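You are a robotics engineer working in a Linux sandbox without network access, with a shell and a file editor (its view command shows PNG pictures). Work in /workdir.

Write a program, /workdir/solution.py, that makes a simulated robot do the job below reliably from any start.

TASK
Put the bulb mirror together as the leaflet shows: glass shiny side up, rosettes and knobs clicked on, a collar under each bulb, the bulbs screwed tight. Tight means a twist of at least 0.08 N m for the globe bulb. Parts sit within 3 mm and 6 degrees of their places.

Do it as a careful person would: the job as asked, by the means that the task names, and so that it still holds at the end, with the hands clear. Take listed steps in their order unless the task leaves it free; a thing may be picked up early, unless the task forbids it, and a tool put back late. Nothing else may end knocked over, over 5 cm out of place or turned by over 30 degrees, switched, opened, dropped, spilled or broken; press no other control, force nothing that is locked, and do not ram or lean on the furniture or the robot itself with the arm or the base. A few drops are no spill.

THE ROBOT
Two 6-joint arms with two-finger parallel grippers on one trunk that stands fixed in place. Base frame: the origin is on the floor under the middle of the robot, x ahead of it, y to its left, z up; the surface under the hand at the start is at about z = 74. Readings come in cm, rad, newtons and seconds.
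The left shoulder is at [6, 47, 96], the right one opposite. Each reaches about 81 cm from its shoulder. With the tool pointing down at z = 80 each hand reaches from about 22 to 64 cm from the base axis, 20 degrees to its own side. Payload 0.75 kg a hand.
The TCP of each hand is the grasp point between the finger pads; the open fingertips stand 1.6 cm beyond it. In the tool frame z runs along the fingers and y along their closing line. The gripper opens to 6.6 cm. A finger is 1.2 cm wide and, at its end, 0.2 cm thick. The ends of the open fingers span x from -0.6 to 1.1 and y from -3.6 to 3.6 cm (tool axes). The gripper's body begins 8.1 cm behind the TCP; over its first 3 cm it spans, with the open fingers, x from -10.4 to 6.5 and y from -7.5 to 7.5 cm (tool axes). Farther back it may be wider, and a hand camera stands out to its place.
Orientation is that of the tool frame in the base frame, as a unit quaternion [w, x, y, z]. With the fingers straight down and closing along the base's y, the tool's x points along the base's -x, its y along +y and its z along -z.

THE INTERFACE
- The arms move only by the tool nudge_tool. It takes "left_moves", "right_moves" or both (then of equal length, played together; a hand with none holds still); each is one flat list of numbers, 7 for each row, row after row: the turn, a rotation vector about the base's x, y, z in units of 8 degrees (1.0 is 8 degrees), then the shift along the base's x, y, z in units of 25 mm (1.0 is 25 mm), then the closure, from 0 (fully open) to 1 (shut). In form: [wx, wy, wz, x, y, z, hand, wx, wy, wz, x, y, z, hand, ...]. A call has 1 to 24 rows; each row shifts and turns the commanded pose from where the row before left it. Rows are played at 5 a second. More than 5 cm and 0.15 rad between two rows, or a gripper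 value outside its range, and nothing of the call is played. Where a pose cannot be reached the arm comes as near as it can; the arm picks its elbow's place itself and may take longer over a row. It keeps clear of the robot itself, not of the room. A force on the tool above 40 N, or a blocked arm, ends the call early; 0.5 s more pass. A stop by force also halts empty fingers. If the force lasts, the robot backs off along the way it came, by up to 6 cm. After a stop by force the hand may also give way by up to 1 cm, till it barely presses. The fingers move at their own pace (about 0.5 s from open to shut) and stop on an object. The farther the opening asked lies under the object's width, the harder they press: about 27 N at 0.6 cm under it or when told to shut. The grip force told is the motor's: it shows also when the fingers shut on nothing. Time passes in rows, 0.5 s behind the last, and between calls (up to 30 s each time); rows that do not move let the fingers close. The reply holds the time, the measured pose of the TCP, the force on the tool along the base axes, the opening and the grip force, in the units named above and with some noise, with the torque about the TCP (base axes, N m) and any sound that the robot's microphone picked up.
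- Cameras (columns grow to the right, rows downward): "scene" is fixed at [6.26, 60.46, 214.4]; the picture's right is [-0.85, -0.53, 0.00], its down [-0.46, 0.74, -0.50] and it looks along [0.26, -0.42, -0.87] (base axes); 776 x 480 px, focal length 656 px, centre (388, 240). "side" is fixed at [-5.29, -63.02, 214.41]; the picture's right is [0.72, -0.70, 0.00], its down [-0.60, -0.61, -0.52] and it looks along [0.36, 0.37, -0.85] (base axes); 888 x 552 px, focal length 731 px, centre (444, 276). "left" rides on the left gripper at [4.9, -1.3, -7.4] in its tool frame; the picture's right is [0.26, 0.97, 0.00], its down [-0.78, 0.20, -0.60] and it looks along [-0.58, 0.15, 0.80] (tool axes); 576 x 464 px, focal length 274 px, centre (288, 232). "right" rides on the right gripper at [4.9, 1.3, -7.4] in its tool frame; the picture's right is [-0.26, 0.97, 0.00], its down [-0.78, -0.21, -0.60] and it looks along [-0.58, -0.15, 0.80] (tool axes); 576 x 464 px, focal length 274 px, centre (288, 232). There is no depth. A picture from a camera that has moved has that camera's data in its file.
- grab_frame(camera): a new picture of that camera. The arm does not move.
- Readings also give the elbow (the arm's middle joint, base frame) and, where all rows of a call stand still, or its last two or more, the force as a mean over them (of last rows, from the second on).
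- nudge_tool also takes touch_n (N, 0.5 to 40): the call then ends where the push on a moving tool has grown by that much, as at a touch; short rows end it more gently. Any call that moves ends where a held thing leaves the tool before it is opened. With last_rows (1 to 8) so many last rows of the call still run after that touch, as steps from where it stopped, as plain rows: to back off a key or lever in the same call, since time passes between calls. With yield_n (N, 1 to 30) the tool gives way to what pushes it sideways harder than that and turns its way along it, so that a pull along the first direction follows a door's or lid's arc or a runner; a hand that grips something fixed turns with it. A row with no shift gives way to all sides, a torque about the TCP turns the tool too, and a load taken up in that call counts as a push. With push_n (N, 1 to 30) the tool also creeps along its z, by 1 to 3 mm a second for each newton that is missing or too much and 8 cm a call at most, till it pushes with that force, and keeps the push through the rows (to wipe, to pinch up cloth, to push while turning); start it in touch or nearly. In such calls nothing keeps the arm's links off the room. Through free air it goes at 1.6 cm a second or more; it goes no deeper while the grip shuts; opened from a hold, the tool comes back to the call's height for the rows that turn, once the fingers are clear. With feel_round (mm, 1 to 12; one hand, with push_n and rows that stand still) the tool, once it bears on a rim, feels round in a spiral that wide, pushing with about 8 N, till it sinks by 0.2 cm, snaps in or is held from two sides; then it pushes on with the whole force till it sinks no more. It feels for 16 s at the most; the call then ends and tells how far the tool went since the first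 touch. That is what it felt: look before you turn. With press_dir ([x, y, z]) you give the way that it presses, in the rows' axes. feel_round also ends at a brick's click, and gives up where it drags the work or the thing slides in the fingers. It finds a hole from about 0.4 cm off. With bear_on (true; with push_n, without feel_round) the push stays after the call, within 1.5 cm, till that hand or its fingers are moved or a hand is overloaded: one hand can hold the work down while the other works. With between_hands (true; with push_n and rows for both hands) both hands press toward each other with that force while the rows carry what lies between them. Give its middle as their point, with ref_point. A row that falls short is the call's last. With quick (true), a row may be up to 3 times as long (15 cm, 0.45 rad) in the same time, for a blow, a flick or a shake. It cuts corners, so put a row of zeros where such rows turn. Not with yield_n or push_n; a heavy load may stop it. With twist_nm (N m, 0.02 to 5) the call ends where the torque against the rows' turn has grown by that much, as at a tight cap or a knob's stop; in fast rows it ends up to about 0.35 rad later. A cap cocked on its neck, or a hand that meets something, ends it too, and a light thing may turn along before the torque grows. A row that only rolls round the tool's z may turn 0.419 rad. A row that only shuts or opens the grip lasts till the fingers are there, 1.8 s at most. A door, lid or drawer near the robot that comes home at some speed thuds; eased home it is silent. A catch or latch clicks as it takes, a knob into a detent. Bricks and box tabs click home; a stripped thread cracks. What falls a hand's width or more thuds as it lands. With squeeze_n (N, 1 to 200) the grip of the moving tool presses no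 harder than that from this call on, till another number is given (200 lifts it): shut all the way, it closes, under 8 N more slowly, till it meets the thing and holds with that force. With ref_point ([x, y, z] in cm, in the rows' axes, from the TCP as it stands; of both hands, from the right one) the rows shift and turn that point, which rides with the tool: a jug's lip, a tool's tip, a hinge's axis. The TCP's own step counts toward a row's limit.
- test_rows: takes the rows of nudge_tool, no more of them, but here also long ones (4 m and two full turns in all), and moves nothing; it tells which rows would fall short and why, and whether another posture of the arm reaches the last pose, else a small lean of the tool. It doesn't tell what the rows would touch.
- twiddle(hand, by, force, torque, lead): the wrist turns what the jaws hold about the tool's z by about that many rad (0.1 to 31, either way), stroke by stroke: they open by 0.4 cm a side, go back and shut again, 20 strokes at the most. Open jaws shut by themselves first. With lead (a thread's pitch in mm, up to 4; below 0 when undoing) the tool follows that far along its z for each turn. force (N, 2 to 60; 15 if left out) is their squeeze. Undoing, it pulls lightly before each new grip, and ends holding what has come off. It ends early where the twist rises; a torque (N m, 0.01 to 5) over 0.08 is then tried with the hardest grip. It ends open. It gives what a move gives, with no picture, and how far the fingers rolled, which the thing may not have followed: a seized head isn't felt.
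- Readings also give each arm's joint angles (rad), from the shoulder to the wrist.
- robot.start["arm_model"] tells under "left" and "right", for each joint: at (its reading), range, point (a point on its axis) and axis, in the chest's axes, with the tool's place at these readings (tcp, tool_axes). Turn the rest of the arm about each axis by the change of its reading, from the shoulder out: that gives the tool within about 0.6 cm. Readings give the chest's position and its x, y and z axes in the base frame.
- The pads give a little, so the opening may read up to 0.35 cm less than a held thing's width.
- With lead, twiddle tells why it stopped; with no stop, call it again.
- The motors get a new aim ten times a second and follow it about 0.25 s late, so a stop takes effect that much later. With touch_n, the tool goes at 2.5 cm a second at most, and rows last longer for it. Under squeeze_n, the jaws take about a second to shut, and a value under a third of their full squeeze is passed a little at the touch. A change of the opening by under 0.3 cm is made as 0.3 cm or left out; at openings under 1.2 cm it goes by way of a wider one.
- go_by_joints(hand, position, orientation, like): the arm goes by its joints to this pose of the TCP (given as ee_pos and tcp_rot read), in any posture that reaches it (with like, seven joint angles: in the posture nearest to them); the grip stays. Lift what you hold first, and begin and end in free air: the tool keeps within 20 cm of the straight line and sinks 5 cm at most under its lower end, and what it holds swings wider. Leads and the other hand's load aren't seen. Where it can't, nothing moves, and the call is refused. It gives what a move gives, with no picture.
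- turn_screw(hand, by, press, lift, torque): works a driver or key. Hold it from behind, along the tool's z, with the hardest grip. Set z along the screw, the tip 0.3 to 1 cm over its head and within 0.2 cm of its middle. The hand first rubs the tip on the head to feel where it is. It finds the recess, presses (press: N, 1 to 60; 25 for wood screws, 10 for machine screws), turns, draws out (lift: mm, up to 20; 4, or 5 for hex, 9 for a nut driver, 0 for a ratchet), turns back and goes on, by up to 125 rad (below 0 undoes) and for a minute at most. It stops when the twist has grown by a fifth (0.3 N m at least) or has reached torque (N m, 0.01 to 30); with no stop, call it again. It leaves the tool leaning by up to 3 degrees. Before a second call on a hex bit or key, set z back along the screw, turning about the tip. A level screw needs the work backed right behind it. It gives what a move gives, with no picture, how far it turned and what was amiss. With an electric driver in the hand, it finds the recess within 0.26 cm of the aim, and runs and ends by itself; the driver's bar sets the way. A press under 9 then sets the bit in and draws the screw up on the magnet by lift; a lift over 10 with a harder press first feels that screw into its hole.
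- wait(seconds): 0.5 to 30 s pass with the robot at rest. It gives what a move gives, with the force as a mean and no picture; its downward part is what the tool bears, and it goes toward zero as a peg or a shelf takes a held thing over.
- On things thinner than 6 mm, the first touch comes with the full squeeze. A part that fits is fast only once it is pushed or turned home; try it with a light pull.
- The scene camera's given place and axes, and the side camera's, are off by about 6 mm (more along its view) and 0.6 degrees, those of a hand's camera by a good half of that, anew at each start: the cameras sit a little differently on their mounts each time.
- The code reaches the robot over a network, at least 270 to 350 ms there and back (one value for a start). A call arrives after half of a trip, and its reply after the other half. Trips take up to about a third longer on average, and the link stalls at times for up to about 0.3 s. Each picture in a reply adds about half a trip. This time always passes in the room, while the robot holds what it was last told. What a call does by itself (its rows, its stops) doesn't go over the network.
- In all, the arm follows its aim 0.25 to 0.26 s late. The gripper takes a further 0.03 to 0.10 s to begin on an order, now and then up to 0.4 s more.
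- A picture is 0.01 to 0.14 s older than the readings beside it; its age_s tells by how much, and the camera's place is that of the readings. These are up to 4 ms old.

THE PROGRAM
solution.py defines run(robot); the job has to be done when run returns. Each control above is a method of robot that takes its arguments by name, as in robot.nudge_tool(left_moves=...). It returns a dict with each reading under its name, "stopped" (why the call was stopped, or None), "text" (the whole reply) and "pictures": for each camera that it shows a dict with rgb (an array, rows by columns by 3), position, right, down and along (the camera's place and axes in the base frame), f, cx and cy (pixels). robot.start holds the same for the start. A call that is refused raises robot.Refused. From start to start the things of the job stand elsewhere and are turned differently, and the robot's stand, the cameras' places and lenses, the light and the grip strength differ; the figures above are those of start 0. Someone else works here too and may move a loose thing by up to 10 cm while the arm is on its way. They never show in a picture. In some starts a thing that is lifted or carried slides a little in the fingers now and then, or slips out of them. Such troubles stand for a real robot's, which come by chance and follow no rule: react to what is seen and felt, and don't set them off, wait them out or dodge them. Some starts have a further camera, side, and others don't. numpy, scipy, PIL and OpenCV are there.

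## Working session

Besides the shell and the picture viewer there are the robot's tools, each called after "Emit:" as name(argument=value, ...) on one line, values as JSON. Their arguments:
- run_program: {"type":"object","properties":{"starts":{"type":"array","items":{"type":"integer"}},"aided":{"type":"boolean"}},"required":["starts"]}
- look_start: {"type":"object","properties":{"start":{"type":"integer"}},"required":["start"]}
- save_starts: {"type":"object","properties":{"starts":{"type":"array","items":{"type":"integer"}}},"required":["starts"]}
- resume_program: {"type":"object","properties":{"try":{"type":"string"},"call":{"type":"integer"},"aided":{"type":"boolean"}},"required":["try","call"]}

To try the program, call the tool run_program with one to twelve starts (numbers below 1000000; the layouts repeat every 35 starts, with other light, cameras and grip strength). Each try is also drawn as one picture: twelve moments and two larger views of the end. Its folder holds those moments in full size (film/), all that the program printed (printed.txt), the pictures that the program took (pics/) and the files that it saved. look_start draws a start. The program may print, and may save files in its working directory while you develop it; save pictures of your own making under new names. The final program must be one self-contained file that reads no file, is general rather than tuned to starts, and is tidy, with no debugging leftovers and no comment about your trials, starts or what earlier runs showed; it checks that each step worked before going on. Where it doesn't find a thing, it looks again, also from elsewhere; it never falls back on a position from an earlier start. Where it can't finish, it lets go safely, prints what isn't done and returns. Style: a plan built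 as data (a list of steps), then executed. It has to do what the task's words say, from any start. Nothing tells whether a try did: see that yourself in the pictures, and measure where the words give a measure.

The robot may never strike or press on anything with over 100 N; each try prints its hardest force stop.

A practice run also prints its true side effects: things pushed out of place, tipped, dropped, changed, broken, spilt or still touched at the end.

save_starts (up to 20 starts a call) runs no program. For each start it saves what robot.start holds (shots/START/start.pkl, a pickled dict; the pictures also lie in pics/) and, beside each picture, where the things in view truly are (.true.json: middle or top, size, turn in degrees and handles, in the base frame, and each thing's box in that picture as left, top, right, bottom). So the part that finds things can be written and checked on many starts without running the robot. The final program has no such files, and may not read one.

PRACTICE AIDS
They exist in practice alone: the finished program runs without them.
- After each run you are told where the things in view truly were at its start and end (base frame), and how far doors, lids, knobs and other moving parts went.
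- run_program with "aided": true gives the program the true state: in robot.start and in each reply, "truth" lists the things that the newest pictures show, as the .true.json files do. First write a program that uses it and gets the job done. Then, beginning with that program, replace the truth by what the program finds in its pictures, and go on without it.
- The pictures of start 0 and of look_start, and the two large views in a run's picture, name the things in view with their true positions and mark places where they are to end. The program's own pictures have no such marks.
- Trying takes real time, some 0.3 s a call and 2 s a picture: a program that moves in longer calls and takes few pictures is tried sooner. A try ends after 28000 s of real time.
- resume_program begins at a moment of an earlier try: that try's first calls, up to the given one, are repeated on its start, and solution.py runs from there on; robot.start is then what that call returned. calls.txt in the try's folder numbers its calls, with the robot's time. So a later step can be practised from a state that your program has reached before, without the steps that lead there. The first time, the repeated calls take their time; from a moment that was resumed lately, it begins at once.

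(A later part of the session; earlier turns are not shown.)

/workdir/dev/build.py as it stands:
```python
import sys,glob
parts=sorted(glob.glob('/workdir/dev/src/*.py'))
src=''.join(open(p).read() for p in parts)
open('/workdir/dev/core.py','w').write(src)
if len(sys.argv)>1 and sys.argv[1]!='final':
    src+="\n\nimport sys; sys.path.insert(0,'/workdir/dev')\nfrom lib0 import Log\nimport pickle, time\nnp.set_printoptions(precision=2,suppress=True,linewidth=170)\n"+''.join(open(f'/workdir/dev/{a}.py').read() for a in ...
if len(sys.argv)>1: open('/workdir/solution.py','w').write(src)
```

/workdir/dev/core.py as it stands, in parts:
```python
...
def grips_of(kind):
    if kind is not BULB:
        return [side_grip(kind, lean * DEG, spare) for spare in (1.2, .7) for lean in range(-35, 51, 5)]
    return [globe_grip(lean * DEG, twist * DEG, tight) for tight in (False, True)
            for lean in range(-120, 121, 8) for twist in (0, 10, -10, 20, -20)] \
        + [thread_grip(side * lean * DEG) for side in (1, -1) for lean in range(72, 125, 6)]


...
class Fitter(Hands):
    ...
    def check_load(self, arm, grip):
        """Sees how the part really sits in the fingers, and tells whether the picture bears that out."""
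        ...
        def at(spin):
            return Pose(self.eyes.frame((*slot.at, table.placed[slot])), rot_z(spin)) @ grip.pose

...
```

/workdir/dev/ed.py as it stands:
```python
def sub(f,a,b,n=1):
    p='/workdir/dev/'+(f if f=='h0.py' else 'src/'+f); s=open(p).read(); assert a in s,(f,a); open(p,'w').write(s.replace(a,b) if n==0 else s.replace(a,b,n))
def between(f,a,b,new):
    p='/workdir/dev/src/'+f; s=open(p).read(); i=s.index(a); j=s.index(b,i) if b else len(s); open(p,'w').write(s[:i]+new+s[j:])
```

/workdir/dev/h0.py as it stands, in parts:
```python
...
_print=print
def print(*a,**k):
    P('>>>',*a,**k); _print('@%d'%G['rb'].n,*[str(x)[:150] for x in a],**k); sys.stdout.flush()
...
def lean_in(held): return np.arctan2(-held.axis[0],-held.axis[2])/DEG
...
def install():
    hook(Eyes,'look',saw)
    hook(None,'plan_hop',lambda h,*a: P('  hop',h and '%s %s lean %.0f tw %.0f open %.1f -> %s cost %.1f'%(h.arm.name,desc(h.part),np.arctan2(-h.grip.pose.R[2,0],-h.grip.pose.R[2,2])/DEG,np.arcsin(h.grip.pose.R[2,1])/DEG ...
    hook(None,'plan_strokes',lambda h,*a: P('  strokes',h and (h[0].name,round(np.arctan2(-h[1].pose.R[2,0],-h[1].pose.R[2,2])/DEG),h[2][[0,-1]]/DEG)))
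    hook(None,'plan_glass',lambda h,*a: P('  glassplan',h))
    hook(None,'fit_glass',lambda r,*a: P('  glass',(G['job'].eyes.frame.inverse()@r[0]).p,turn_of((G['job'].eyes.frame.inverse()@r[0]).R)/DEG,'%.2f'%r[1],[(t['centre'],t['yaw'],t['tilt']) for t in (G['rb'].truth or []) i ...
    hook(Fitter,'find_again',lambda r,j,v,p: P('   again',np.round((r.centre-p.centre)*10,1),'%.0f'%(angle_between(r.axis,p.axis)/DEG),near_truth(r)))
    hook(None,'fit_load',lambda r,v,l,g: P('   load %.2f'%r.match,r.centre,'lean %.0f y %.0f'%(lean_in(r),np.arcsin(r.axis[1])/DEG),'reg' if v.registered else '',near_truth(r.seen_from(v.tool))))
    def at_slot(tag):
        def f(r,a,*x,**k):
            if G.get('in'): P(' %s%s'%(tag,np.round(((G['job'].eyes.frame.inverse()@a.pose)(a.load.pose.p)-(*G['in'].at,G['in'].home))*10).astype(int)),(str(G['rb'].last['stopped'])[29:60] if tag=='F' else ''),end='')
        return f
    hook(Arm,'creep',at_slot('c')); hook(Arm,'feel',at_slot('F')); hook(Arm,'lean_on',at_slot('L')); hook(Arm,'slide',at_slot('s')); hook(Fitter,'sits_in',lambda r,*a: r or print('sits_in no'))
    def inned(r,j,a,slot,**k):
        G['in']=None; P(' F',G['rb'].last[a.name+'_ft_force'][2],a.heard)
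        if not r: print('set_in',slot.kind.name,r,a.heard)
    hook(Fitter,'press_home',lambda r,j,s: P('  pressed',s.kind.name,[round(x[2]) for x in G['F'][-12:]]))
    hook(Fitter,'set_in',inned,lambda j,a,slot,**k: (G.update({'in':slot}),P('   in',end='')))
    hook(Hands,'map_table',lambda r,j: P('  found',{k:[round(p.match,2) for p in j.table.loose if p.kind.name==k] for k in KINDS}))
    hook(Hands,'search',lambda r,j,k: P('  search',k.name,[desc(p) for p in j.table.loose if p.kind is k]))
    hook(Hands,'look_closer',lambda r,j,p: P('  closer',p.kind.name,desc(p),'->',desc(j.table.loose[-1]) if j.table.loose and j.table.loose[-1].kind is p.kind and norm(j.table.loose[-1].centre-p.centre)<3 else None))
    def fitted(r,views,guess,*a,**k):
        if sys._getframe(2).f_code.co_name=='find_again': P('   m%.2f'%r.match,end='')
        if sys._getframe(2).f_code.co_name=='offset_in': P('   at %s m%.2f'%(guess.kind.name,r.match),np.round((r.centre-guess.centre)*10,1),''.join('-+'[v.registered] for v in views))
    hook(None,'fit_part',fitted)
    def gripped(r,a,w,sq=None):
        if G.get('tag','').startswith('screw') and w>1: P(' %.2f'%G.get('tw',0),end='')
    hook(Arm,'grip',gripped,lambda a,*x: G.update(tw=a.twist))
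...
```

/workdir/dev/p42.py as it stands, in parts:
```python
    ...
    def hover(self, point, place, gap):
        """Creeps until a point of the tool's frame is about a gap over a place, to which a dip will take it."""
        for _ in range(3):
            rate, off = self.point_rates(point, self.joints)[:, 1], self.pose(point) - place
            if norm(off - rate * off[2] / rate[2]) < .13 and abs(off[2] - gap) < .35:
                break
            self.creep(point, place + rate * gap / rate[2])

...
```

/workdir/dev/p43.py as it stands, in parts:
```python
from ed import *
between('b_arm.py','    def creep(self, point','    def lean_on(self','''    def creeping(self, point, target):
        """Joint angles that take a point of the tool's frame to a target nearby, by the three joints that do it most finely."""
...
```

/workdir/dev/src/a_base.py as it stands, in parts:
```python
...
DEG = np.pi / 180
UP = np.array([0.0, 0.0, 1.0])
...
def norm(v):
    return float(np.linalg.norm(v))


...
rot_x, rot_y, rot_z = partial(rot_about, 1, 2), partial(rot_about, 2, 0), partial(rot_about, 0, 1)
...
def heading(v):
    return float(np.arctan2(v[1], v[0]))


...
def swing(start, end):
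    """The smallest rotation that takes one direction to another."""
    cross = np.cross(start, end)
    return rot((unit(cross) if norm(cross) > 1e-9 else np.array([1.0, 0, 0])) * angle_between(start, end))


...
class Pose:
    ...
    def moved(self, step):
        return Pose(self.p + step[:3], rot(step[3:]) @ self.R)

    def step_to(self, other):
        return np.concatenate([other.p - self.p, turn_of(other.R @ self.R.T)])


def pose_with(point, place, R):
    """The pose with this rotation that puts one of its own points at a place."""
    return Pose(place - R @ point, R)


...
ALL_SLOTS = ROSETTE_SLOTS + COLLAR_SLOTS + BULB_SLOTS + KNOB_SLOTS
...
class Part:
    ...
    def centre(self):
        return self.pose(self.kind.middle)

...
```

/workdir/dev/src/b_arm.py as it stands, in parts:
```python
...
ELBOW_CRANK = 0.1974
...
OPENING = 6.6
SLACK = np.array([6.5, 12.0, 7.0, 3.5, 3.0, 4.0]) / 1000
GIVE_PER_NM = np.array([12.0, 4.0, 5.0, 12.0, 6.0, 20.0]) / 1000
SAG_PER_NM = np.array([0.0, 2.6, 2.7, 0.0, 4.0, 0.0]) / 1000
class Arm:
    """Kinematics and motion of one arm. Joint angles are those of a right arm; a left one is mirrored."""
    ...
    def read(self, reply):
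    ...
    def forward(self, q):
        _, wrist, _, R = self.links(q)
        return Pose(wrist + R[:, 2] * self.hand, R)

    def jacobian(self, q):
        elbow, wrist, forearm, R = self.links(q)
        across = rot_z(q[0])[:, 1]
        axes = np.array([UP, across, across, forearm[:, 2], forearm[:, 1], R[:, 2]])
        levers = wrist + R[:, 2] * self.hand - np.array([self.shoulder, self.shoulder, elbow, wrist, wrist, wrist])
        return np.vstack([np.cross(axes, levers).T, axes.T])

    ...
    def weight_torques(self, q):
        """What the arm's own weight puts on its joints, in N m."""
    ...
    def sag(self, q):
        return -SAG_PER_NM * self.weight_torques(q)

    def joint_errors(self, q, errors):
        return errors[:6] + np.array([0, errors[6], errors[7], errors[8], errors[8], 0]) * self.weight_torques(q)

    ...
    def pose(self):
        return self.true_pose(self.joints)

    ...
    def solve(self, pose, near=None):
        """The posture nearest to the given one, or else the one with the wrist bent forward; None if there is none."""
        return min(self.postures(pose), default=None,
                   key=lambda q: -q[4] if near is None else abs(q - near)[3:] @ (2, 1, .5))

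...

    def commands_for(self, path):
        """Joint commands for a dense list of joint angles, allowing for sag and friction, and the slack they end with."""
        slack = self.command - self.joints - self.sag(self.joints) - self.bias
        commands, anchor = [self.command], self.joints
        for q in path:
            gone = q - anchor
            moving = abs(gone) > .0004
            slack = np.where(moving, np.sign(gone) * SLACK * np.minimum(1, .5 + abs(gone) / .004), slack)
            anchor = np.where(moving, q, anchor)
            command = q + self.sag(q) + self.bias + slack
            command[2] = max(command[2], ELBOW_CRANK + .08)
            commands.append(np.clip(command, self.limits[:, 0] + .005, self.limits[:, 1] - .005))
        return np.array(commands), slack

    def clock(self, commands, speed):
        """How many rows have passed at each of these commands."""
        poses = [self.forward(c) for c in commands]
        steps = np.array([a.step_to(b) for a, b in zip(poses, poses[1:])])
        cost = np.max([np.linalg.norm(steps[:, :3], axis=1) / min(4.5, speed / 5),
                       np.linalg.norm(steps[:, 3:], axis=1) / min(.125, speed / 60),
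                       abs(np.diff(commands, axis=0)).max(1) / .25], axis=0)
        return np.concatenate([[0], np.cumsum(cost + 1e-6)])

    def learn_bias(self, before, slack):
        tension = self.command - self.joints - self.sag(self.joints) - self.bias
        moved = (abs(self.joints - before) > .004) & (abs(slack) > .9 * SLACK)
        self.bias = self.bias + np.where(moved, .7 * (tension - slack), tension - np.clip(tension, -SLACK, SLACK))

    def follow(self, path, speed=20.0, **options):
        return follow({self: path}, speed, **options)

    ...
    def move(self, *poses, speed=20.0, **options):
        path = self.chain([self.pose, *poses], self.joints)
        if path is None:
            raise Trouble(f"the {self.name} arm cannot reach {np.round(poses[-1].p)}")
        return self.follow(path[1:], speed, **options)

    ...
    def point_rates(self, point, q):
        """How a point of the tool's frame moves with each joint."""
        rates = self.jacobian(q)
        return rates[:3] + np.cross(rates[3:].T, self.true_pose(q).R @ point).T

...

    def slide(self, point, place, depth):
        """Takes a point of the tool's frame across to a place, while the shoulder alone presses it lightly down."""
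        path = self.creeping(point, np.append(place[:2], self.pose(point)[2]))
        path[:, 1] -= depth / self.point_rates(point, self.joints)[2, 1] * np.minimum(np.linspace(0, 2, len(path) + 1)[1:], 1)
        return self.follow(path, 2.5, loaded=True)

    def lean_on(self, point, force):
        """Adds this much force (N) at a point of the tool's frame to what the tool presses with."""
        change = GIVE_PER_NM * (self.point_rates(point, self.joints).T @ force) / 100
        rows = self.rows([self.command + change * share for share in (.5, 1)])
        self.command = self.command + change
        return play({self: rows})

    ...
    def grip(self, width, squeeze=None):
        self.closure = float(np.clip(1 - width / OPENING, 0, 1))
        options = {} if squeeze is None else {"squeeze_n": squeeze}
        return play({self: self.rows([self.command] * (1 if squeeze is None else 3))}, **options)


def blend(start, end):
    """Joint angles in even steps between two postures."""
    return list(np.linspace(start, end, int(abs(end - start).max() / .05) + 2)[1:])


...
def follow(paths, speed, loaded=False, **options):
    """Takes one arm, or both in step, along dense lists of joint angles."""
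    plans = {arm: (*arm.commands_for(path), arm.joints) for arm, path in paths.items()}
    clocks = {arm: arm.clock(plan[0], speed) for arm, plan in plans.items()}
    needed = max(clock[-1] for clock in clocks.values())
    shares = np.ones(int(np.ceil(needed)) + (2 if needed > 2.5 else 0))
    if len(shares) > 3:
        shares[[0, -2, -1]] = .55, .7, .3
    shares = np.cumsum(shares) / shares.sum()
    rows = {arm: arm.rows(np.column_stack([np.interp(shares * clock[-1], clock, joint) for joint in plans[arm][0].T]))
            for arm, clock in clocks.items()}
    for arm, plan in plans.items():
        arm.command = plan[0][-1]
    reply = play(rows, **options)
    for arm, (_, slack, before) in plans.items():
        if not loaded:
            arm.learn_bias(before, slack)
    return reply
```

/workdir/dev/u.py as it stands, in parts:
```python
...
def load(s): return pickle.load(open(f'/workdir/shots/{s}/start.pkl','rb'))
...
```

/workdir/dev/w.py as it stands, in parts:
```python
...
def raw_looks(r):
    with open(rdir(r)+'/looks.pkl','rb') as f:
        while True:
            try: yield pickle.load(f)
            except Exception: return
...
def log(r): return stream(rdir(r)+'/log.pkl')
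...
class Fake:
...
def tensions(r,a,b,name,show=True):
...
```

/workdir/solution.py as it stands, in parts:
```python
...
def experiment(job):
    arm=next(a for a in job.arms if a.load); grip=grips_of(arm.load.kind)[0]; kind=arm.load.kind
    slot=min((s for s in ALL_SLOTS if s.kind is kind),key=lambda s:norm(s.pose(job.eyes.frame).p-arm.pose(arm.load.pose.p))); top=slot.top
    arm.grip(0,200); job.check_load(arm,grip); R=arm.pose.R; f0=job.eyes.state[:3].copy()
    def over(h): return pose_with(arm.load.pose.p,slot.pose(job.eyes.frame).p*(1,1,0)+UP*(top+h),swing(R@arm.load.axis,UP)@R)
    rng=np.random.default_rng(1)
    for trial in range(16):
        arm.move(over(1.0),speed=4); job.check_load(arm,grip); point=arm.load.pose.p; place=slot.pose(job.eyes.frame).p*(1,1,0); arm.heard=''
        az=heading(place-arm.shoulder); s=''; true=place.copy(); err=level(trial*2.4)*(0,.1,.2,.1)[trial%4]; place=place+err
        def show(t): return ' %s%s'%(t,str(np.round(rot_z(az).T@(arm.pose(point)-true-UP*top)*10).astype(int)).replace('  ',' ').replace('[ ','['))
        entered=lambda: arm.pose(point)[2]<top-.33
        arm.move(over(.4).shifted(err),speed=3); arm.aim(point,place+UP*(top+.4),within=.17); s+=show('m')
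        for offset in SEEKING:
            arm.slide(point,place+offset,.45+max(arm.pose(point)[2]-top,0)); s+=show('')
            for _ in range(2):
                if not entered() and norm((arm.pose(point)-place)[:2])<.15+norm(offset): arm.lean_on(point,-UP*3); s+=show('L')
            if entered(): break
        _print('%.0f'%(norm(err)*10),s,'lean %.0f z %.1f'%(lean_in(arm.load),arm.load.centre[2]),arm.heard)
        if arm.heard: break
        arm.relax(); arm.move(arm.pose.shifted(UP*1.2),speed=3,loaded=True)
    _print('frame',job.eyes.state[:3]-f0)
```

```bash
cd /workdir/dev; python3 build.py >/dev/null; cat > q26.py <<'E'
from w import *
np.set_printoptions(linewidth=200,suppress=True,precision=1)
V=[L['n'] for L in raw_looks('33_49')]; print(V[:6])
tensions('33_49',V[1],V[5],'right')
E
python3 q26.py
```

```text
[169, 171, 183, 192, 204, 212]
172 n1 dc [ 2.1 -4.7 16.8] dq [ -0.2  -8.8  21.6  -4.2 -37.4   1.4] T [ -5.1 -14.    2.   -2.5  -3.2   4.6]
173 n7 dc [-0.  37.2  0.1] dq [-0.3  3.7  6.  -3.4 -9.3  5.5] T [-4.8 19.5 -4.   0.9  6.2 -1. ]
174 n10 dc [-0.7 -9.7 15.3] dq [ 0.2 -1.5  7.6 -2.3  1.2  1.9] T [-5.7 11.2  3.7  3.2  5.  -2.9]
175 n6 dc [  0.4   9.3 -25.1] dq [ -0.9   1.4 -11.9   3.7   0.4  -1.4] T [-4.4 19.2 -9.5 -0.4  4.6 -1.5]
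176 n11 dc [  7.9 -12.2  25.9] dq [ 0.7 -5.6 15.8 -3.7  9.2 -0.6] T [ 2.8 12.5  0.5  3.2 -4.6 -0.9]
177 n5 dc [  1.2  14.8 -33.9] dq [  0.6  10.6 -27.5   1.3   2.8  -1.1] T [ 3.4 16.9 -5.8  2.  -7.4  0.1]
178 n10 dc [ -0.4 -10.5  23.3] dq [  0.5  -7.   22.5  -4.  -10.1   5.2] T [ 2.5 13.2 -5.1  6.   2.7 -5.1]
179 n3 dc [  0.1   7.4 -16.6] dq [  0.2   0.6 -13.6   3.6   3.   -2.3] T [ 2.5 20.1 -8.1  2.4 -0.3 -2.8]
180 n2 dc [ -3.4 -23.4   4.8] dq [ 0.1 -0.1  1.4  1.8 -3.5 -2.7] T [-1.  -3.2 -4.7  0.2  0.8  3.2]
181 n6 dc [  0.  -29.  -14.1] dq [ -0.1 -17.5 -10.3   0.8  29.4   2.8] T [ -0.9 -14.7  -8.4   5.5  -3.9  -8.2]
182 n5 dc [-6.3 34.3  0.3] dq [-3.8  2.7 -1.8  4.6 -8.2 -8.4] T [-3.4 16.9 -6.3  0.9  0.9  0.2]
184 n3 dc [ 9.2 21.3 -9. ] dq [ 1.5 20.  -3.7 -0.7  7.8  5.1] T [  4.3  18.4 -11.6   3.4   3.7  -4.7]
185 n2 dc [ 0.  12.5  0.1] dq [ 0.1  6.2  2.8  0.1 -4.3 -3.7] T [  4.3  24.7 -14.4   3.4   8.1  -1. ]
186 n2 dc [ 0.3  0.8 -5.3] dq [ -0.6   8.4 -14.6   2.1   9.7  -1.7] T [ 5.2 17.2 -5.1  1.3 -1.6  0.7]
187 n2 dc [-0.9  4.1 -7. ] dq [ 0.4  2.3 -2.3 -1.  -1.6  0.9] T [ 3.9 19.  -9.7  2.3 -0.  -0.2]
188 n7 dc [  0.  -20.9  19. ] dq [ 0.5 -0.1  6.6 -0.9 -8.3 -0.9] T [ 3.5 -1.8  2.7  3.2  8.3  0.7]
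189 n2 dc [-4.4  7.7 -7.3] dq [ 0.4 -0.2  1.5 -1.1 -3.2  0.9] T [-1.3  6.1 -6.2  1.   4.2 -1.6]
190 n6 dc [  0.  -29.6 -13. ] dq [  0.3  -5.7 -21.8   2.6  39.1   2.8] T [ -1.6 -17.8   2.7   1.4 -10.4  -9.1]
191 n1 dc [-5.6 -6.3 22. ] dq [ -1.4  -9.6  20.8   4.3 -20.9  -5.6] T [ -5.7 -14.5   3.9  -1.2  -0.8  -3.1]
193 n2 dc [12.1  3.5  8. ] dq [  0.4  -2.1   2.6 -13.3  -4.8   6.8] T [  6.   -8.9   9.3  -0.1 -10.    3.4]
194 n7 dc [ 0.  36.4  0.1] dq [ 2.   3.6 12.4 -2.5 -6.8  4.1] T [ 4.  23.9 -3.1  2.4 -3.2 -0.6]
195 n5 dc [  0.3   2.2 -16.7] dq [  0.6   2.5  -5.   -2.  -10.4   5.1] T [  3.6  23.6 -14.8   4.4   7.2  -5.7]
196 n9 dc [  0.8 -10.9  32.6] dq [ 0.2 -6.9 12.   3.4 11.2 -5. ] T [ 4.3 19.5  5.7  1.  -4.  -0.7]
197 n7 dc [ -9.4  10.9 -33.2] dq [ -0.1  10.9 -17.3   2.3  -0.7  -1.9] T [ -5.   19.6 -10.2  -1.4  -3.3   1.1]
198 n3 dc [-1.2  0.7  1.9] dq [-1.1  2.5 -2.7 -3.9 -3.   0.9] T [-5.2 17.8 -5.7  2.5 -0.3  0.2]
199 n9 dc [11.  -2.6 17.4] dq [  0.4  -6.3  15.   -0.5 -12.7   2.9] T [ 5.4 21.4 -3.2  3.  12.4 -2.8]
200 n6 dc [-0.9 -1.4 -4.3] dq [ 0.9  0.3 -1.  -0.4  0.6  1. ] T [ 3.5 19.6 -6.5  3.3 11.8 -3.8]
201 n2 dc [ -4.  -19.6   8.8] dq [ 0.8  0.9 -3.3 -1.3  4.9 -0.6] T [-1.3 -0.8  5.6  3.7 -9.2  0.3]
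202 n6 dc [  0.  -28.4 -18.2] dq [  0.2 -10.9 -10.2   5.7  27.7   1.1] T [ -1.4 -18.4  -2.4   1.2  -4.2  -7.6]
203 n1 dc [-8.3  2.  13.1] dq [ -3.9  -6.5  14.7   3.6 -17.2  -9.7] T [ -5.9 -10.   -3.9   5.4   2.8  -4.3]
205 n5 dc [ 12.1  35.7 -23.1] dq [ 1.7  3.1 -7.2 -2.1  2.2  4.6] T [  4.4  22.7 -19.9  -0.6   6.8  -0.7]
206 n3 dc [ 0.  18.4  0.1] dq [  0.2  21.2 -14.8  -1.7   7.5   1.5] T [ 4.2 20.  -5.   1.1 -0.7 -2.2]
207 n2 dc [ -0.2   7.1 -16.6] dq [  0.2  10.1 -14.8   0.9   6.4  -0.3] T [ 3.8 17.  -6.8  0.2 -7.  -1.9]
208 n8 dc [ -9.3 -16.5  12.4] dq [  0.2   3.1   5.9  -1.1 -10.6   0.9] T [-5.7 -2.6 -0.2  1.3  3.6 -2.8]
209 n2 dc [  5.2  13.3 -10.8] dq [-0.5 -0.2 -0.1  2.  -0.7  0.6] T [ -0.   10.8 -10.9   0.4   4.6  -0.9]
210 n6 dc [  0.  -29.6 -14.5] dq [ -0.1  -6.7 -15.2   6.5  30.5   0.7] T [  0.2 -12.  -10.2  -0.1   0.8  -6.8]
211 n1 dc [ -0.4 -15.9  34.9] dq [  0.3 -17.   28.5 -10.9 -22.3  -7. ] T [ -0.5 -11.1  -3.7   4.3   3.8  -5.2]
```

```bash
cd /workdir/dev; grep -n -A32 "def hover" p4[0-3].py | head -70; sed -n 1,30p /workdir/runs/032_start49/printed.txt | cut -c1-220;  sed -n 1,14p /workdir/runs/032_start53/printed.txt | cut -c1-220
```

```text
p42.py:17:    def hover(self, point, place, gap):
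p42.py-18-        """Creeps until a point of the tool's frame is about a gap over a place, to which a dip will take it."""
p42.py-19-        for _ in range(3):
p42.py-20-            rate, off = self.point_rates(point, self.joints)[:, 1], self.pose(point) - place
p42.py-21-            if norm(off - rate * off[2] / rate[2]) < .13 and abs(off[2] - gap) < .35:
p42.py-22-                break
p42.py-23-            self.creep(point, place + rate * gap / rate[2])
p42.py-24-
p42.py-25-    def dip(self, point, z):
p42.py-26-        """Lowers a point of the tool's frame with the shoulder alone, so that it does not slide where it is stopped."""
p42.py-27-        turn = (z - self.pose(point)[2]) / self.point_rates(point, self.joints)[2, 1]
p42.py-28-        return self.follow([self.joints + np.eye(6)[1] * turn * share for share in (.25, .5, .75, 1)], 2.5, loaded=True)
p42.py-29-
p42.py-30-    def lean_on(self, point, force):
p42.py-31-        """Adds this much force (N) at a point of the tool's frame to what the tool presses with."""
p42.py-32-        change = GIVE_PER_NM * (self.point_rates(point, self.joints).T @ force) / 100
p42.py-33-        rows = self.rows([self.command + change * share for share in (.5, 1)])
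p42.py-34-        self.command = self.command + change
p42.py-35-        return play({self: rows})
p42.py-36-
p42.py-37-''')
p42.py-38-between('h_parts.py','    def put(self, hop, sites):','    def press_home(self','''    def put(self, hop, sites):
p42.py-39-        """Sets the held part down at the easiest of these sites, and into its slot if it has one."""
p42.py-40-        arm, grip, table, kind = hop.arm, hop.grip, self.table, hop.part.kind
p42.py-41-        for attempt in range(4):
p42.py-42-            site, over = self.carry(arm, grip, sites)
p42.py-43-            slot, seen = site.slot, self.check_load(arm, grip)
p42.py-44-            arm.move(over(.9), speed=6)
p42.py-45-            if slot is None:
p42.py-46-                arm.move(over(-.15), speed=3, loaded=True)
p42.py-47-                break
p42.py-48-            if not (self.check_load(arm, grip) or seen):
p42.py-49-                raise Trouble(f"the {kind.name} cannot be made out in the fingers")
```

```bash
cd /workdir/dev; cat > q27.py <<'E'
from w import *
np.set_printoptions(linewidth=200,suppress=True,precision=1)
D=[]
for r in ('30_47','30_48','30_50','31_44','31_49','32_49','32_53','33_49','34_53'):
    S={L['n']:(L['S']['arms'],L['tag']) for L in raw_looks(r)}; F=Fake(r); arms={n:Arm(F,n) for n in('left','right')}; cmd={}; tag=''
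    for n,c,k,rep in log(r):
        if n in S:
            tag=S[n][1] or ''
            for i,nm in enumerate(arms): cmd[nm]=S[n][0][i][0].copy(); arms[nm].joints=S[n][0][i][4].copy()
            continue
        for nm,arm in arms.items():
            if c=='go_by_joints' and k['hand']==nm or 'feel_round' in k and nm+'_moves' in k or rep['stopped']: cmd.pop(nm,None)
            if nm+'_moves' in k and nm in cmd:
                C=cmd[nm]; c0=C.copy(); q0=arm.joints.copy(); P=arm.forward(C); hist=[C]
                for row in np.reshape(k[nm+'_moves'],(-1,7)):
                    P=P.moved(np.r_[row[3:6]*2.5,row[:3]*8*DEG])
                    for _ in range(3): C=C+np.linalg.solve(arm.jacobian(C),arm.forward(C).step_to(P))
                    hist.append(C)
                cmd[nm]=C; arm.read(rep); last=C-hist[max(0,len(hist)-4)]
                D.append(dict(r=r,arm=nm,n=n,dc=C-c0,dq=arm.joints-q0,T=C-arm.joints-arm.sag(arm.joints),q=arm.joints.copy(),last=last,z=arm.reading.p[2],tag=tag,rows=len(hist)-1,W=arm.weight_torques(arm.joints)))
pickle.dump(D,open('fric.pkl','wb')); print(len(D))
E
python3 q27.py; cat > q28.py <<'E'
from w import *
np.set_printoptions(linewidth=200,suppress=True,precision=2)
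D=[d for d in pickle.load(open('fric.pkl','rb')) if d['z']>81.5 and 'screw' not in d['tag'] and 'glass' not in d['tag']]
for j in range(6):
    E=[d for d in D if abs(d['dq'][j])>.01 and abs(d['last'][j])>.008 and d['dq'][j]*d['last'][j]>0]
    s=np.array([np.sign(d['last'][j]) for d in E]); T=np.array([d['T'][j] for d in E])*1000; W=np.array([d['W'][j] for d in E])
    X=np.column_stack([np.ones(len(E)),s,W,s*abs(W)]); b=np.linalg.lstsq(X,T,rcond=None)[0]; res=T-X@b
    print(j,len(E),'b',b,'Wmean %.1f sd %.1f'%(W.mean(),W.std()),'res %.1f'%res.std(),'plain %.1f'%(T-s*SLACK[j]*1000).std(),'ac %.2f'%np.corrcoef(res[1:],res[:-1])[0,1],'ac(s) %.2f'%np.corrcoef((res*s)[1:],(res*s)[:-1])[0,1])
    G={}
    for d,x,y in zip(E,s,res): G.setdefault((d['r'],d['arm']),[]).append((x,y))
    print('   ',[(round(np.mean([y for x,y in v]),1),round(np.mean([x*y for x,y in v]),1)) for k,v in G.items() if len(v)>25].__repr__().replace('np.float64',''))
E
python3 q28.py
```

```text
Traceback (most recent call last):
  File "/workdir/dev/q27.py", line 5, in <module>
    S={L['n']:(L['S']['arms'],L['tag']) for L in raw_looks(r)}; F=Fake(r); arms={n:Arm(F,n) for n in('left','right')}; cmd={}; tag=''
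                                                 ~~~~~~~~~^^^
  File "/workdir/dev/w.py", line 15, in raw_looks
    with open(rdir(r)+'/looks.pkl','rb') as f:
         ~~~~^^^^^^^^^^^^^^^^^^^^^^^^^^^
FileNotFoundError: [Errno 2] No such file or directory: '/workdir/runs/032_start49/looks.pkl'
Traceback (most recent call last):
  File "/workdir/dev/q28.py", line 3, in <module>
    D=[d for d in pickle.load(open('fric.pkl','rb')) if d['z']>81.5 and 'screw' not in d['tag'] and 'glass' not in d['tag']]
                              ~~~~^^^^^^^^^^^^^^^^^
FileNotFoundError: [Errno 2] No such file or directory: 'fric.pkl'
```

```bash
cd /workdir/dev; sed -i "s/,'32_49','32_53','33_49','34_53'/,'30_44','30_49','31_48','33_49'/" q27.py; python3 q27.py; python3 q28.py
```

```text
3995
0 877 b [0.74 5.53 0.   0.  ] Wmean 0.0 sd 0.0 res 5.2 plain 5.3 ac 0.17 ac(s) 0.05
    [((4.6), (4.6)), ((-2.0), (0.5)), ((0.7), (-0.4)), ((-1.0), (-0.6)), ((-3.7), (-1.7)), ((-1.2), (-0.3)), ((-1.1), (-1.0)), ((-1.0), (-0.8)), ((1.6), (-0.2)), ((2.5), (-0.6)), ((-0.8), (-0.5)), ((-0.5), (-0.6)), ((0.6), (0.6)), ((-0.7), (-0.5))]
1 1140 b [-4.01  2.97  0.31  1.28] Wmean 7.0 sd 2.8 res 6.6 plain 7.2 ac 0.57 ac(s) 0.01
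    [((-8.2), (-2.5)), ((0.5), (-0.1)), ((-0.8), (-1.2)), ((-0.5), (0.1)), ((1.3), (1.4)), ((3.9), (1.2)), ((-0.0), (0.2)), ((0.7), (1.3)), ((-1.3), (0.1)), ((0.6), (0.3)), ((3.0), (-0.0)), ((-2.8), (1.8)), ((2.9), (1.1)), ((3.4), (-0.5)), ((1.6), (-0.1)), ((-1.6), (-0.9))]
2 1045 b [-3.16 10.13  1.37 -0.74] Wmean 3.8 sd 0.3 res 10.1 plain 10.2 ac 0.50 ac(s) -0.07
    [((5.5), (-3.0)), ((2.8), (0.2)), ((-1.0), (-0.9)), ((4.3), (-0.8)), ((-7.7), (4.3)), ((-1.2), (0.3)), ((1.7), (-0.1)), ((-2.4), (3.7)), ((5.4), (-0.7)), ((-0.3), (-2.4)), ((-2.6), (-0.3)), ((-3.0), (1.0)), ((2.4), (1.3)), ((-1.7), (0.1)), ((-0.6), (-1.7)), ((-1.9), (1.0))]
3 439 b [ -0.83   2.21 -27.58   0.53] Wmean -0.0 sd 0.1 res 5.6 plain 6.4 ac 0.32 ac(s) 0.03
    [((-0.2), (0.5)), ((-2.9), (1.1)), ((1.0), (0.6)), ((0.3), (0.5)), ((1.3), (-0.7)), ((2.3), (1.5)), ((1.5), (-2.4))]
4 1039 b [-0.34  2.44 -9.07 -0.8 ] Wmean 0.1 sd 0.1 res 7.5 plain 7.6 ac 0.41 ac(s) 0.08
    [((0.5), (1.5)), ((-3.6), (2.0)), ((0.0), (0.2)), ((-2.7), (0.9)), ((4.6), (-1.9)), ((-1.8), (-0.8)), ((0.7), (0.6)), ((5.1), (0.5)), ((-2.3), (1.6)), ((-0.5), (-0.5)), ((1.6), (-1.3)), ((5.1), (-0.9)), ((-6.7), (1.8)), ((-0.4), (-1.6)), ((0.0), (-0.2)), ((3.9), (-1.1)), ((2.8), (-4.6))]
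5 968 b [0.67 6.02 0.   0.  ] Wmean 0.0 sd 0.0 res 7.5 plain 7.7 ac 0.36 ac(s) -0.02
    [((3.5), (0.3)), ((-2.3), (0.2)), ((3.5), (-2.7)), ((0.1), (-0.5)), ((-9.9), (-0.6)), ((-0.7), (-1.0)), ((-2.7), (-2.2)), ((0.6), (0.7)), ((1.6), (-0.4)), ((6.2), (3.0)), ((-0.8), (1.4)), ((-0.7), (-0.1)), ((0.5), (-1.8)), ((-1.0), (0.4))]
```

```bash
cd /workdir/dev; cat > q28.py <<'E'
from w import *
np.set_printoptions(linewidth=200,suppress=True,precision=2)
D=[d for d in pickle.load(open('fric.pkl','rb')) if 'screw' not in d['tag'] and 'glass' not in d['tag']]
for j in range(6):
    ok=lambda d: d['z']>80.5 and abs(d['dq'][j])>.004 and abs(d['last'][j])>.004 and d['dq'][j]*d['last'][j]>0
    P=[(a,b) for a,b in zip(D,D[1:]) if a['r']==b['r'] and a['arm']==b['arm'] and b['n']-a['n']<=2 and ok(a) and ok(b) and abs(b['dq']).max()<.15]
    rev=[(abs(b['W'][1]),abs(b['W'][j]),(b['T'][j]-a['T'][j])*np.sign(b['dq'][j])*500) for a,b in P if a['dq'][j]*b['dq'][j]<0]
    same=np.array([(b['T'][j]-a['T'][j])*np.sign(b['dq'][j])*1000 for a,b in P if a['dq'][j]*b['dq'][j]>0]); rev=np.array(rev)
    print(j,'same n%d %.1f sd %.1f'%(len(same),np.median(same),same.std()),'rev n%d'%len(rev),end=' ')
    for lo,hi in ((0,4),(4,6),(6,8),(8,10),(10,14)):
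        m=(rev[:,0]>=lo)&(rev[:,0]<hi)
        if m.sum()>3: print('| W%d n%d %.1f±%.1f'%(lo,m.sum(),np.median(rev[m,2]),rev[m,2].std()),end=' ')
    print()
E
python3 q28.py
```

```text
0 same n15 0.3 sd 1.8 rev n106 | W6 n12 4.8±1.4 | W8 n68 3.9±1.5 | W10 n26 3.6±1.5 
1 same n263 0.1 sd 4.1 rev n15 | W8 n6 15.8±1.4 | W10 n5 16.3±1.8 
2 same n120 -0.6 sd 6.7 rev n142 | W6 n18 6.0±3.2 | W8 n66 5.8±4.2 | W10 n58 3.4±4.1 
3 same n76 -0.2 sd 6.1 rev n40 | W6 n7 0.4±2.9 | W8 n17 1.8±2.2 | W10 n16 1.6±2.7 
4 same n145 -0.1 sd 5.8 rev n59 | W8 n28 3.2±3.3 | W10 n29 -0.7±3.5 
5 same n92 -0.6 sd 7.3 rev n34 | W6 n5 0.1±3.6 | W8 n12 2.4±1.6 | W10 n17 0.7±4.2 
```

```bash
cd /workdir/dev; cp -r src src_bak3; cat > p44.py <<'E'
from ed import *
sub('b_arm.py','''SLACK = np.array([6.5, 12.0, 7.0, 3.5, 3.0, 4.0]) / 1000
''','''SLACK = np.array([4.6, 3.0, 5.5, 2.5, 2.5, 4.0]) / 1000
SLACK_PER_NM = np.array([0.0, 1.3, 0.0, 0.0, 0.0, 0.0]) / 1000
STICKING = np.array([2.5, 4.0, 6.0, 5.0, 6.0, 5.0]) / 1000
''')
sub('b_arm.py','''    def joint_errors(self''','''    def slack(self, q):
        """How far each joint trails its command for its friction."""
        return SLACK + SLACK_PER_NM * abs(self.weight_torques(q))

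    @property
    def tension(self):
        return self.command - self.joints - self.sag(self.joints) - self.bias

    def joint_errors(self''')
between('b_arm.py','    def commands_for(self, path):','    def clock(self','''    def commands_for(self, path):
        """Joint commands for a dense list of joint angles, allowing for sag and friction, and the slack they end with."""
        commands, anchor, slack = [self.command], self.joints, np.zeros(6)
        for q in path:
            moving = abs(q - anchor) > .0004
            slack = np.where(moving, np.sign(q - anchor) * self.slack(q), slack)
            anchor = np.where(moving, q, anchor)
            command = q + self.sag(q) + self.bias + slack
            command[2] = max(command[2], ELBOW_CRANK + .08)
            commands.append(np.clip(command, self.limits[:, 0] + .005, self.limits[:, 1] - .005))
        return np.array(commands), slack

''')
between('b_arm.py','    def learn_bias(self','    def follow(self','''    def learn_bias(self, slack):
        """Puts down to the model what a joint's tension differs from its slack, or exceeds what it can stick at."""
        tension, most = self.tension, self.slack(self.joints) + STICKING
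        self.bias = self.bias + np.where(slack, .6 * (tension - slack), tension - np.clip(tension, -most, most))

''')
sub('b_arm.py','(*arm.commands_for(path), arm.joints) for','arm.commands_for(path) for')
sub('b_arm.py','''    for arm, (_, slack, before) in plans.items():
        if not loaded:
            arm.learn_bias(before, slack)''','''    for arm, (_, slack) in plans.items():
        if not loaded:
            arm.learn_bias(slack)''')
between('b_arm.py','    def slide(self','    def lean_on(self','''    def hover(self, point, place, gap):
        """Brings a point of the tool's frame about a gap over a place to which a dip will take it."""
        for _ in range(7):
            rates = self.point_rates(point, self.joints)[:, :3]
            turns = np.linalg.solve(rates, place + rates[:, 1] * gap / rates[2, 1] - self.pose(point))
            miss, sinking = rates[:, ::2] @ turns[::2], rates[2, 1] * turns[1]
            turns[1] *= not -.5 < sinking < .25
            if not turns[1] and norm((miss - rates[:, 1] * miss[2] / rates[2, 1])) < .11:
                break
            self.follow(blend(self.joints, self.joints + np.pad(turns, (0, 3))), 5)

    def dip(self, point, z):
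        """Lowers or lifts a point of the tool's frame with the shoulder alone, so that it does not slide where it is stopped."""
        turn = (z - self.pose(point)[2]) / self.point_rates(point, self.joints)[2, 1]
        return self.follow(blend(self.joints, self.joints + np.eye(6)[1] * turn), 4, loaded=True)

''')
E
PYTHONPATH=. python3 p44.py; cat > e1.py <<'E'
def experiment(job):
    arm=next(a for a in job.arms if a.load); grip=grips_of(arm.load.kind)[0]; kind=arm.load.kind
    slot=min((s for s in ALL_SLOTS if s.kind is kind),key=lambda s:norm(s.pose(job.eyes.frame).p-arm.pose(arm.load.pose.p))); top=slot.top
    arm.grip(0,200); job.check_load(arm,grip); R=arm.pose.R; f0=job.eyes.state[:3].copy()
    def over(h): return pose_with(arm.load.pose.p,slot.pose(job.eyes.frame).p*(1,1,0)+UP*(top+h),swing(R@arm.load.axis,UP)@R)
    for trial in range(24):
        if trial%3==0: arm.move(over(1.0),speed=4); job.check_load(arm,grip)
        point=arm.load.pose.p; place=slot.pose(job.eyes.frame).p*(1,1,0); arm.heard=''
        az=heading(place-arm.shoulder); s=''
        def show(t): return ' %s%s'%(t,str(np.round(rot_z(az).T@(arm.pose(point)-place-UP*top)*10,1)).replace('  ',' ').replace('  ',' ').replace('[ ','[').replace(' ]',']'))
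        entered=lambda: arm.pose(point)[2]<top-.38
        n=G['rb'].n; arm.hover(point,place+UP*top,.5); s+=show('h%d'%(G['rb'].n-n))
        arm.dip(point,top-.4); s+=show('d')
        for _ in range(3):
            if not entered() and norm((arm.pose(point)-place)[:2])<.22: arm.lean_on(point,-UP*3); s+=show('L')
        _print('OK' if entered() else '--',s,'lean %.0f z %.1f'%(lean_in(arm.load),arm.load.centre[2]) if trial%3==0 else '',arm.heard)
        if arm.heard: break
        arm.dip(point,top+.6)
    _print('frame',job.eyes.state[:3]-f0)
E
sed -i "s/hook(Arm,'slide',at_slot('s'))/hook(Arm,'dip',at_slot('d')); hook(Arm,'hover',at_slot('h'))/" h0.py; python3 build.py h0 e1; grep -n "def commands_for" -A14 src/b_arm.py | head -3
```

```text
150:    def commands_for(self, path):
151-        """Joint commands for a dense list of joint angles, allowing for sag and friction, and the slack they end with."""
152-        commands, anchor, slack = [self.command], self.joints, np.zeros(6)
```

Emit:
resume_program(try="031_start49", call=167, aided=true)

```text
start 49: the program ran to its end; ended at 535 s after 125 calls; force stops 0; side effects: rosette1 is still touched; picture: runs/037_start49/film.png
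truly, at the start (base frame, cm): bulb mirror frame middle [45.9, 0.1, 76.8], turned -89.0 degrees; square looking glass middle [50.5, 31.3, 76.8], turned -90.0 degrees; bulb collar middle [39.5, -26.0, 75.9], turned -91.0 degrees; bulb collar middle [39.4, -32.6, 75.9], turned -91.0 degrees; bulb collar middle [39.3, -39.2, 75.9], turned -91.0 degrees; bulb collar middle [32.5, -25.9, 75.9], turned -91.0 degrees; bulb collar middle [32.4, -32.5, 75.9], turned -91.0 degrees; bulb collar middle [28.9, -43.4, 75.6], turned -152.0 degrees; globe bulb middle [67.6, -35.4, 75.7], turned 16.0 degrees; globe bulb middle [50.2, -21.4, 76.0], turned 145.0 degrees; globe bulb middle [69.4, -23.4, 75.7], turned 67.0 degrees; globe bulb middle [44.9, -28.2, 76.5], turned -113.0 degrees; globe bulb middle [48.4, -32.7, 78.6], turned -91.0 degrees; globe bulb middle [48.3, -39.3, 78.6], turned -91.0 degrees; corner rosette middle [39.6, 40.7, 75.5], turned 96.0 degrees; corner rosette middle [34.6, 40.5, 75.5], turned -121.0 degrees
truly, at the end (base frame, cm): bulb mirror frame middle [45.9, 0.1, 76.8], turned -89.0 degrees; square looking glass middle [48.4, 0.2, 78.6], turned -89.0 degrees; bulb collar middle [39.5, -26.0, 75.9], turned -91.0 degrees; bulb collar middle [39.4, -32.6, 75.9], turned -91.0 degrees; bulb collar middle [39.3, -39.2, 75.9], turned -91.0 degrees; bulb collar middle [32.5, -25.9, 75.9], turned -91.0 degrees; bulb collar middle [32.4, -32.5, 75.9], turned -91.0 degrees; bulb collar middle [28.9, -43.4, 75.6], turned -152.0 degrees; globe bulb middle [67.6, -35.4, 75.7], turned 16.0 degrees; globe bulb middle [50.2, -21.4, 76.0], turned 145.0 degrees; globe bulb middle [69.4, -23.4, 75.7], turned 67.0 degrees; globe bulb middle [45.0, -28.1, 76.5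], turned -113.0 degrees; globe bulb middle [48.4, -32.7, 78.6], turned -91.0 degrees; globe bulb middle [48.3, -39.3, 78.6], turned -91.0 degrees; corner rosette middle [58.8, -9.7, 81.2], turned 27.0 degrees; corner rosette middle [34.5, 40.5, 75.5], turned -121.0 degrees
OK  h3[-0.1 0.3 3.] d[-0.3 0.1 -1.7] L[0.1 0. -6.2] lean 26 z 1.3 
OK  h3[2.4 0.3 6.3] d[0. 0.5 -3.8]  
OK  h2[0.9 0.4 3.9] d[-1.1 0.7 -0.6] L[-0.4 0.4 -1.6] L[-0.2 0.6 -6.]  
OK  h2[0.6 0.3 3.6] d[-0.4 0.2 -1.4] L[-0.1 0.2 -1.6] L[-0.2 0.3 -6.5] lean 26 z 1.4 
OK  h0[1.9 0.8 5.1] d[0.3 0.8 -2.] L[-0.1 0.4 -6.]  
OK  h1[0.3 -0.6 2.7] d[-0.8 -0.2 -0.9] L[0.1 -0.1 -2.] L[-0.2 0.5 -6.]  
OK  h1[2.1 0.6 6.1] d[0.2 0.3 -3.6] L[-0.2 0.3 -5.8] lean 26 z 1.4 
OK  h2[2.6 0.7 7.9] d[0. 0.4 -1.9] L[-0.1 0.2 -5.3]  
OK  h0[0.9 -0.1 4.6] d[-1. 0.1 -0.7] L[-0.4 0.2 -1.3] L[-0.6 0.1 -5.3]  
OK  h2[2.5 -0.4 7.9] d[0.6 -0.3 -1.9] L[0.4 0.3 -5.9] lean 23 z 1.4 
OK  h0[0.9 -0.7 4.3] d[-0.9 -0.9 -0.3] L[-0.5 -0.3 -1.7] L[0.1 0. -6.2]  
OK  h0[1.5 0.9 3.8] d[0. 0.2 -1.9] L[0.1 0.5 -4.1]  
OK  h1[1.1 1. 4.5] d[-0.1 1.3 -1.1] L[-0.4 0.5 -3.2] L[-0.2 0.4 -6.1] lean 23 z 1.3 
OK  h0[2.5 0.7 8.6] d[0.1 0.8 -3.1] L[-0.1 0.6 -6.1]  
OK  h0[1.9 0.7 6.4] d[-0.2 0.8 -1.2] L[-0.3 0.5 -5.3]  
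OK  h3[-0. 0.1 2.8] d[-0.1 0. -1.3] L[-0.2 0.3 -6.] lean 23 z 1.3 
OK  h0[2.3 0.4 5.8] d[0.2 0.3 -5.2]  
OK  h1[2.1 0.1 5.5] d[0.3 -0. -4.9]  
OK  h2[1.6 -0.7 5.4] d[0.7 -0.1 -1.6] L[0.2 0.3 -5.8] lean 23 z 1.4 
OK  h1[0.8 0.2 6.5] d[-1.2 0.1 -0.3] L[-0.5 -0.1 -1.1] L[-0.2 0.1 -6.2]  
OK  h0[-0. -0.3 3.] d[-0.8 -0.8 -0.6] L[-0.4 0.4 -3.3] L[-0.4 0.1 -6.2]  
OK  h2[0.2 -0.2 4.9] d[-1.1 -1.1 0.2] L[-0.6 -0.3 -1.1] L[-0.2 0.3 -5.6] lean 21 z 1.4 
OK  h1[0.3 -0. 4.9] d[-1.2 -0.7 -0.1] L[-0.9 0.1 -1.3] L[-0.7 0.4 -1.8] L[-0.4 0.1 -6.4]  
OK  h0[1.8 0.7 7.1] d[-0.9 -0.2 -1.2] L[-0.5 0.3 -4.5]  
frame [ 0.02 -0.   -0.  ]
```

Emit:
resume_program(try="031_start44", call=171, aided=true)

```text
start 44: the program ran to its end; ended at 567 s after 134 calls; force stops 0; side effects: rosette2 is still touched; picture: runs/038_start44/film.png
truly, at the start (base frame, cm): bulb mirror frame middle [42.6, 4.0, 76.8], turned -89.0 degrees; square looking glass middle [51.0, 36.6, 76.8], turned -91.0 degrees; bulb collar middle [40.8, -20.9, 75.9], turned -90.0 degrees; bulb collar middle [40.8, -27.5, 75.9], turned -90.0 degrees; bulb collar middle [42.4, -38.3, 75.7], turned 115.0 degrees; bulb collar middle [31.0, -18.6, 75.9], turned 19.0 degrees; bulb collar middle [33.8, -27.5, 75.9], turned -90.0 degrees; bulb collar middle [35.1, -37.3, 75.9], turned -103.0 degrees; globe bulb middle [64.2, -22.0, 75.7], turned -169.0 degrees; globe bulb middle [56.8, -27.5, 78.6], turned -90.0 degrees; globe bulb middle [59.6, -39.4, 75.7], turned 162.0 degrees; globe bulb middle [49.8, -20.9, 78.6], turned -90.0 degrees; globe bulb middle [49.8, -27.5, 78.6], turned -90.0 degrees; globe bulb middle [49.8, -34.1, 78.6], turned -90.0 degrees; corner rosette middle [38.0,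 44.8, 75.5], turned -91.0 degrees; corner rosette middle [37.9, 39.5, 75.5], turned -91.0 degrees
truly, at the end (base frame, cm): bulb mirror frame middle [42.6, 4.0, 76.8], turned -89.0 degrees; square looking glass middle [45.2, 4.1, 78.6], turned -89.0 degrees; bulb collar middle [40.8, -20.9, 75.9], turned -90.0 degrees; bulb collar middle [40.8, -27.5, 75.9], turned -90.0 degrees; bulb collar middle [42.4, -38.3, 75.7], turned 115.0 degrees; bulb collar middle [31.0, -18.6, 75.9], turned 19.0 degrees; bulb collar middle [33.8, -27.5, 75.9], turned -90.0 degrees; bulb collar middle [35.1, -37.3, 75.9], turned -103.0 degrees; globe bulb middle [64.2, -22.0, 75.7], turned -169.0 degrees; globe bulb middle [56.8, -27.5, 78.6], turned -90.0 degrees; globe bulb middle [59.6, -39.4, 75.7], turned 162.0 degrees; globe bulb middle [49.8, -20.9, 78.6], turned -90.0 degrees; globe bulb middle [49.8, -27.5, 78.6], turned -90.0 degrees; globe bulb middle [49.8, -34.1, 78.6], turned -90.0 degrees; corner rosette middle [38.0, 44.8, 75.5], turned -91.0 degrees; corner rosette middle [55.6, -5.9, 80.7], turned -12.0 degrees
OK  h2[0.9 -1.2 5.6] d[-1.3 -0.7 -2.1] L[-0.9 -0. -2.9] L[-0.9 0.4 -7.] lean 50 z 1.5 
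OK  h2[0.3 -0.8 5.1] d[-1.8 0.1 -2.] L[-1.3 0.3 -2.7] L[-0.6 0.5 -7.2]  
OK  h1[1.5 0.3 4.9] d[-0.9 0.2 -3.9]  
OK  h2[1.3 -0.1 4.8] d[0.2 -0.1 -2.3] L[-0.6 0.6 -7.6] lean 49 z 1.5 
OK  h2[1.2 -0.8 4.7] d[-0.1 0.2 -2.6] L[-0.7 0.4 -6.6]  
OK  h3[0.7 0.1 4.4] d[-0.6 1.4 -2.2] L[-1.3 0.4 -5.6]  
OK  h1[0.2 0.7 4.7] d[-0.1 -0.2 -2.] L[-1. 0.6 -5.5] lean 49 z 1.5 
--  h1[1.8 0. 5.] d[1.4 -1.5 -0.4] L[1.6 -1.2 -0.4] L[1.6 -1.1 -0.7] L[1.8 -1. -0.7]  
OK  h5[1.5 -0.2 5.2] d[0.3 0.1 -2.1] L[-0.6 0.5 -6.8]  
OK  h2[0.3 -0.4 5.2] d[-1.2 0.2 -2.4] L[-0.7 0.4 -4.8] lean 50 z 1.6 
OK  h3[0.8 -1. 5.6] d[-0.8 -0.6 -2.1] L[-0.6 0.3 -2.9] L[-0.6 0.7 -6.8]  
OK  h2[0.9 0.7 4.9] d[-0.6 1.9 -2.] L[-0.5 1.7 -2.7] L[-0.4 0.8 -7.2]  
OK  h1[-0.1 0. 2.5] d[-0.7 -0.1 -2.3] L[-0.8 0.5 -5.] lean 50 z 1.5 
OK  h0[2.3 -0.3 6.1] d[-0.5 0.3 -4.9]  
OK  h1[0.9 0.3 3.6] d[-1.1 0.3 -2.1] L[-0.7 0.7 -5.9]  
OK  h1[0. -0.1 3.3] d[-0.5 -0. -0.7] L[-0.8 0.4 -2.7] L[-0.8 0.4 -6.9] lean 50 z 1.5 
OK  h1[2.4 0.6 8.6] d[0.6 -0.9 -0.4] L[-0.5 0.3 -7.]  
OK  h1[1.6 -0.4 4.6] d[0.3 -0.8 -1.9] L[-0.7 0.4 -4.7]  
OK  h1[0.7 -0.3 5.] d[-1.1 0.3 -2.6] L[-0.9 0.5 -4.5] lean 49 z 1.5 
OK  h1[1.5 0.8 7.] d[-0.6 0.8 -2.7] L[-0.9 0.5 -5.4]  
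OK  h0[1.3 0.3 5.2] d[-0.9 0.4 -3.5] L[-0.7 0.8 -6.6]  
OK  h1[-0.1 0.4 2.1] d[-1.1 1. -2.4] L[-1. 0.7 -3.] L[-1. 0.7 -5.1] lean 49 z 1.6 
OK  h3[-0.2 -0.1 3.8] d[-1.2 0.1 -2.5] L[-1.1 0.3 -4.1]  
OK  h2[1.3 0.1 7.7] d[-0.9 0.6 -3.8]  
frame [ 0.11  0.05 -0.  ]
```

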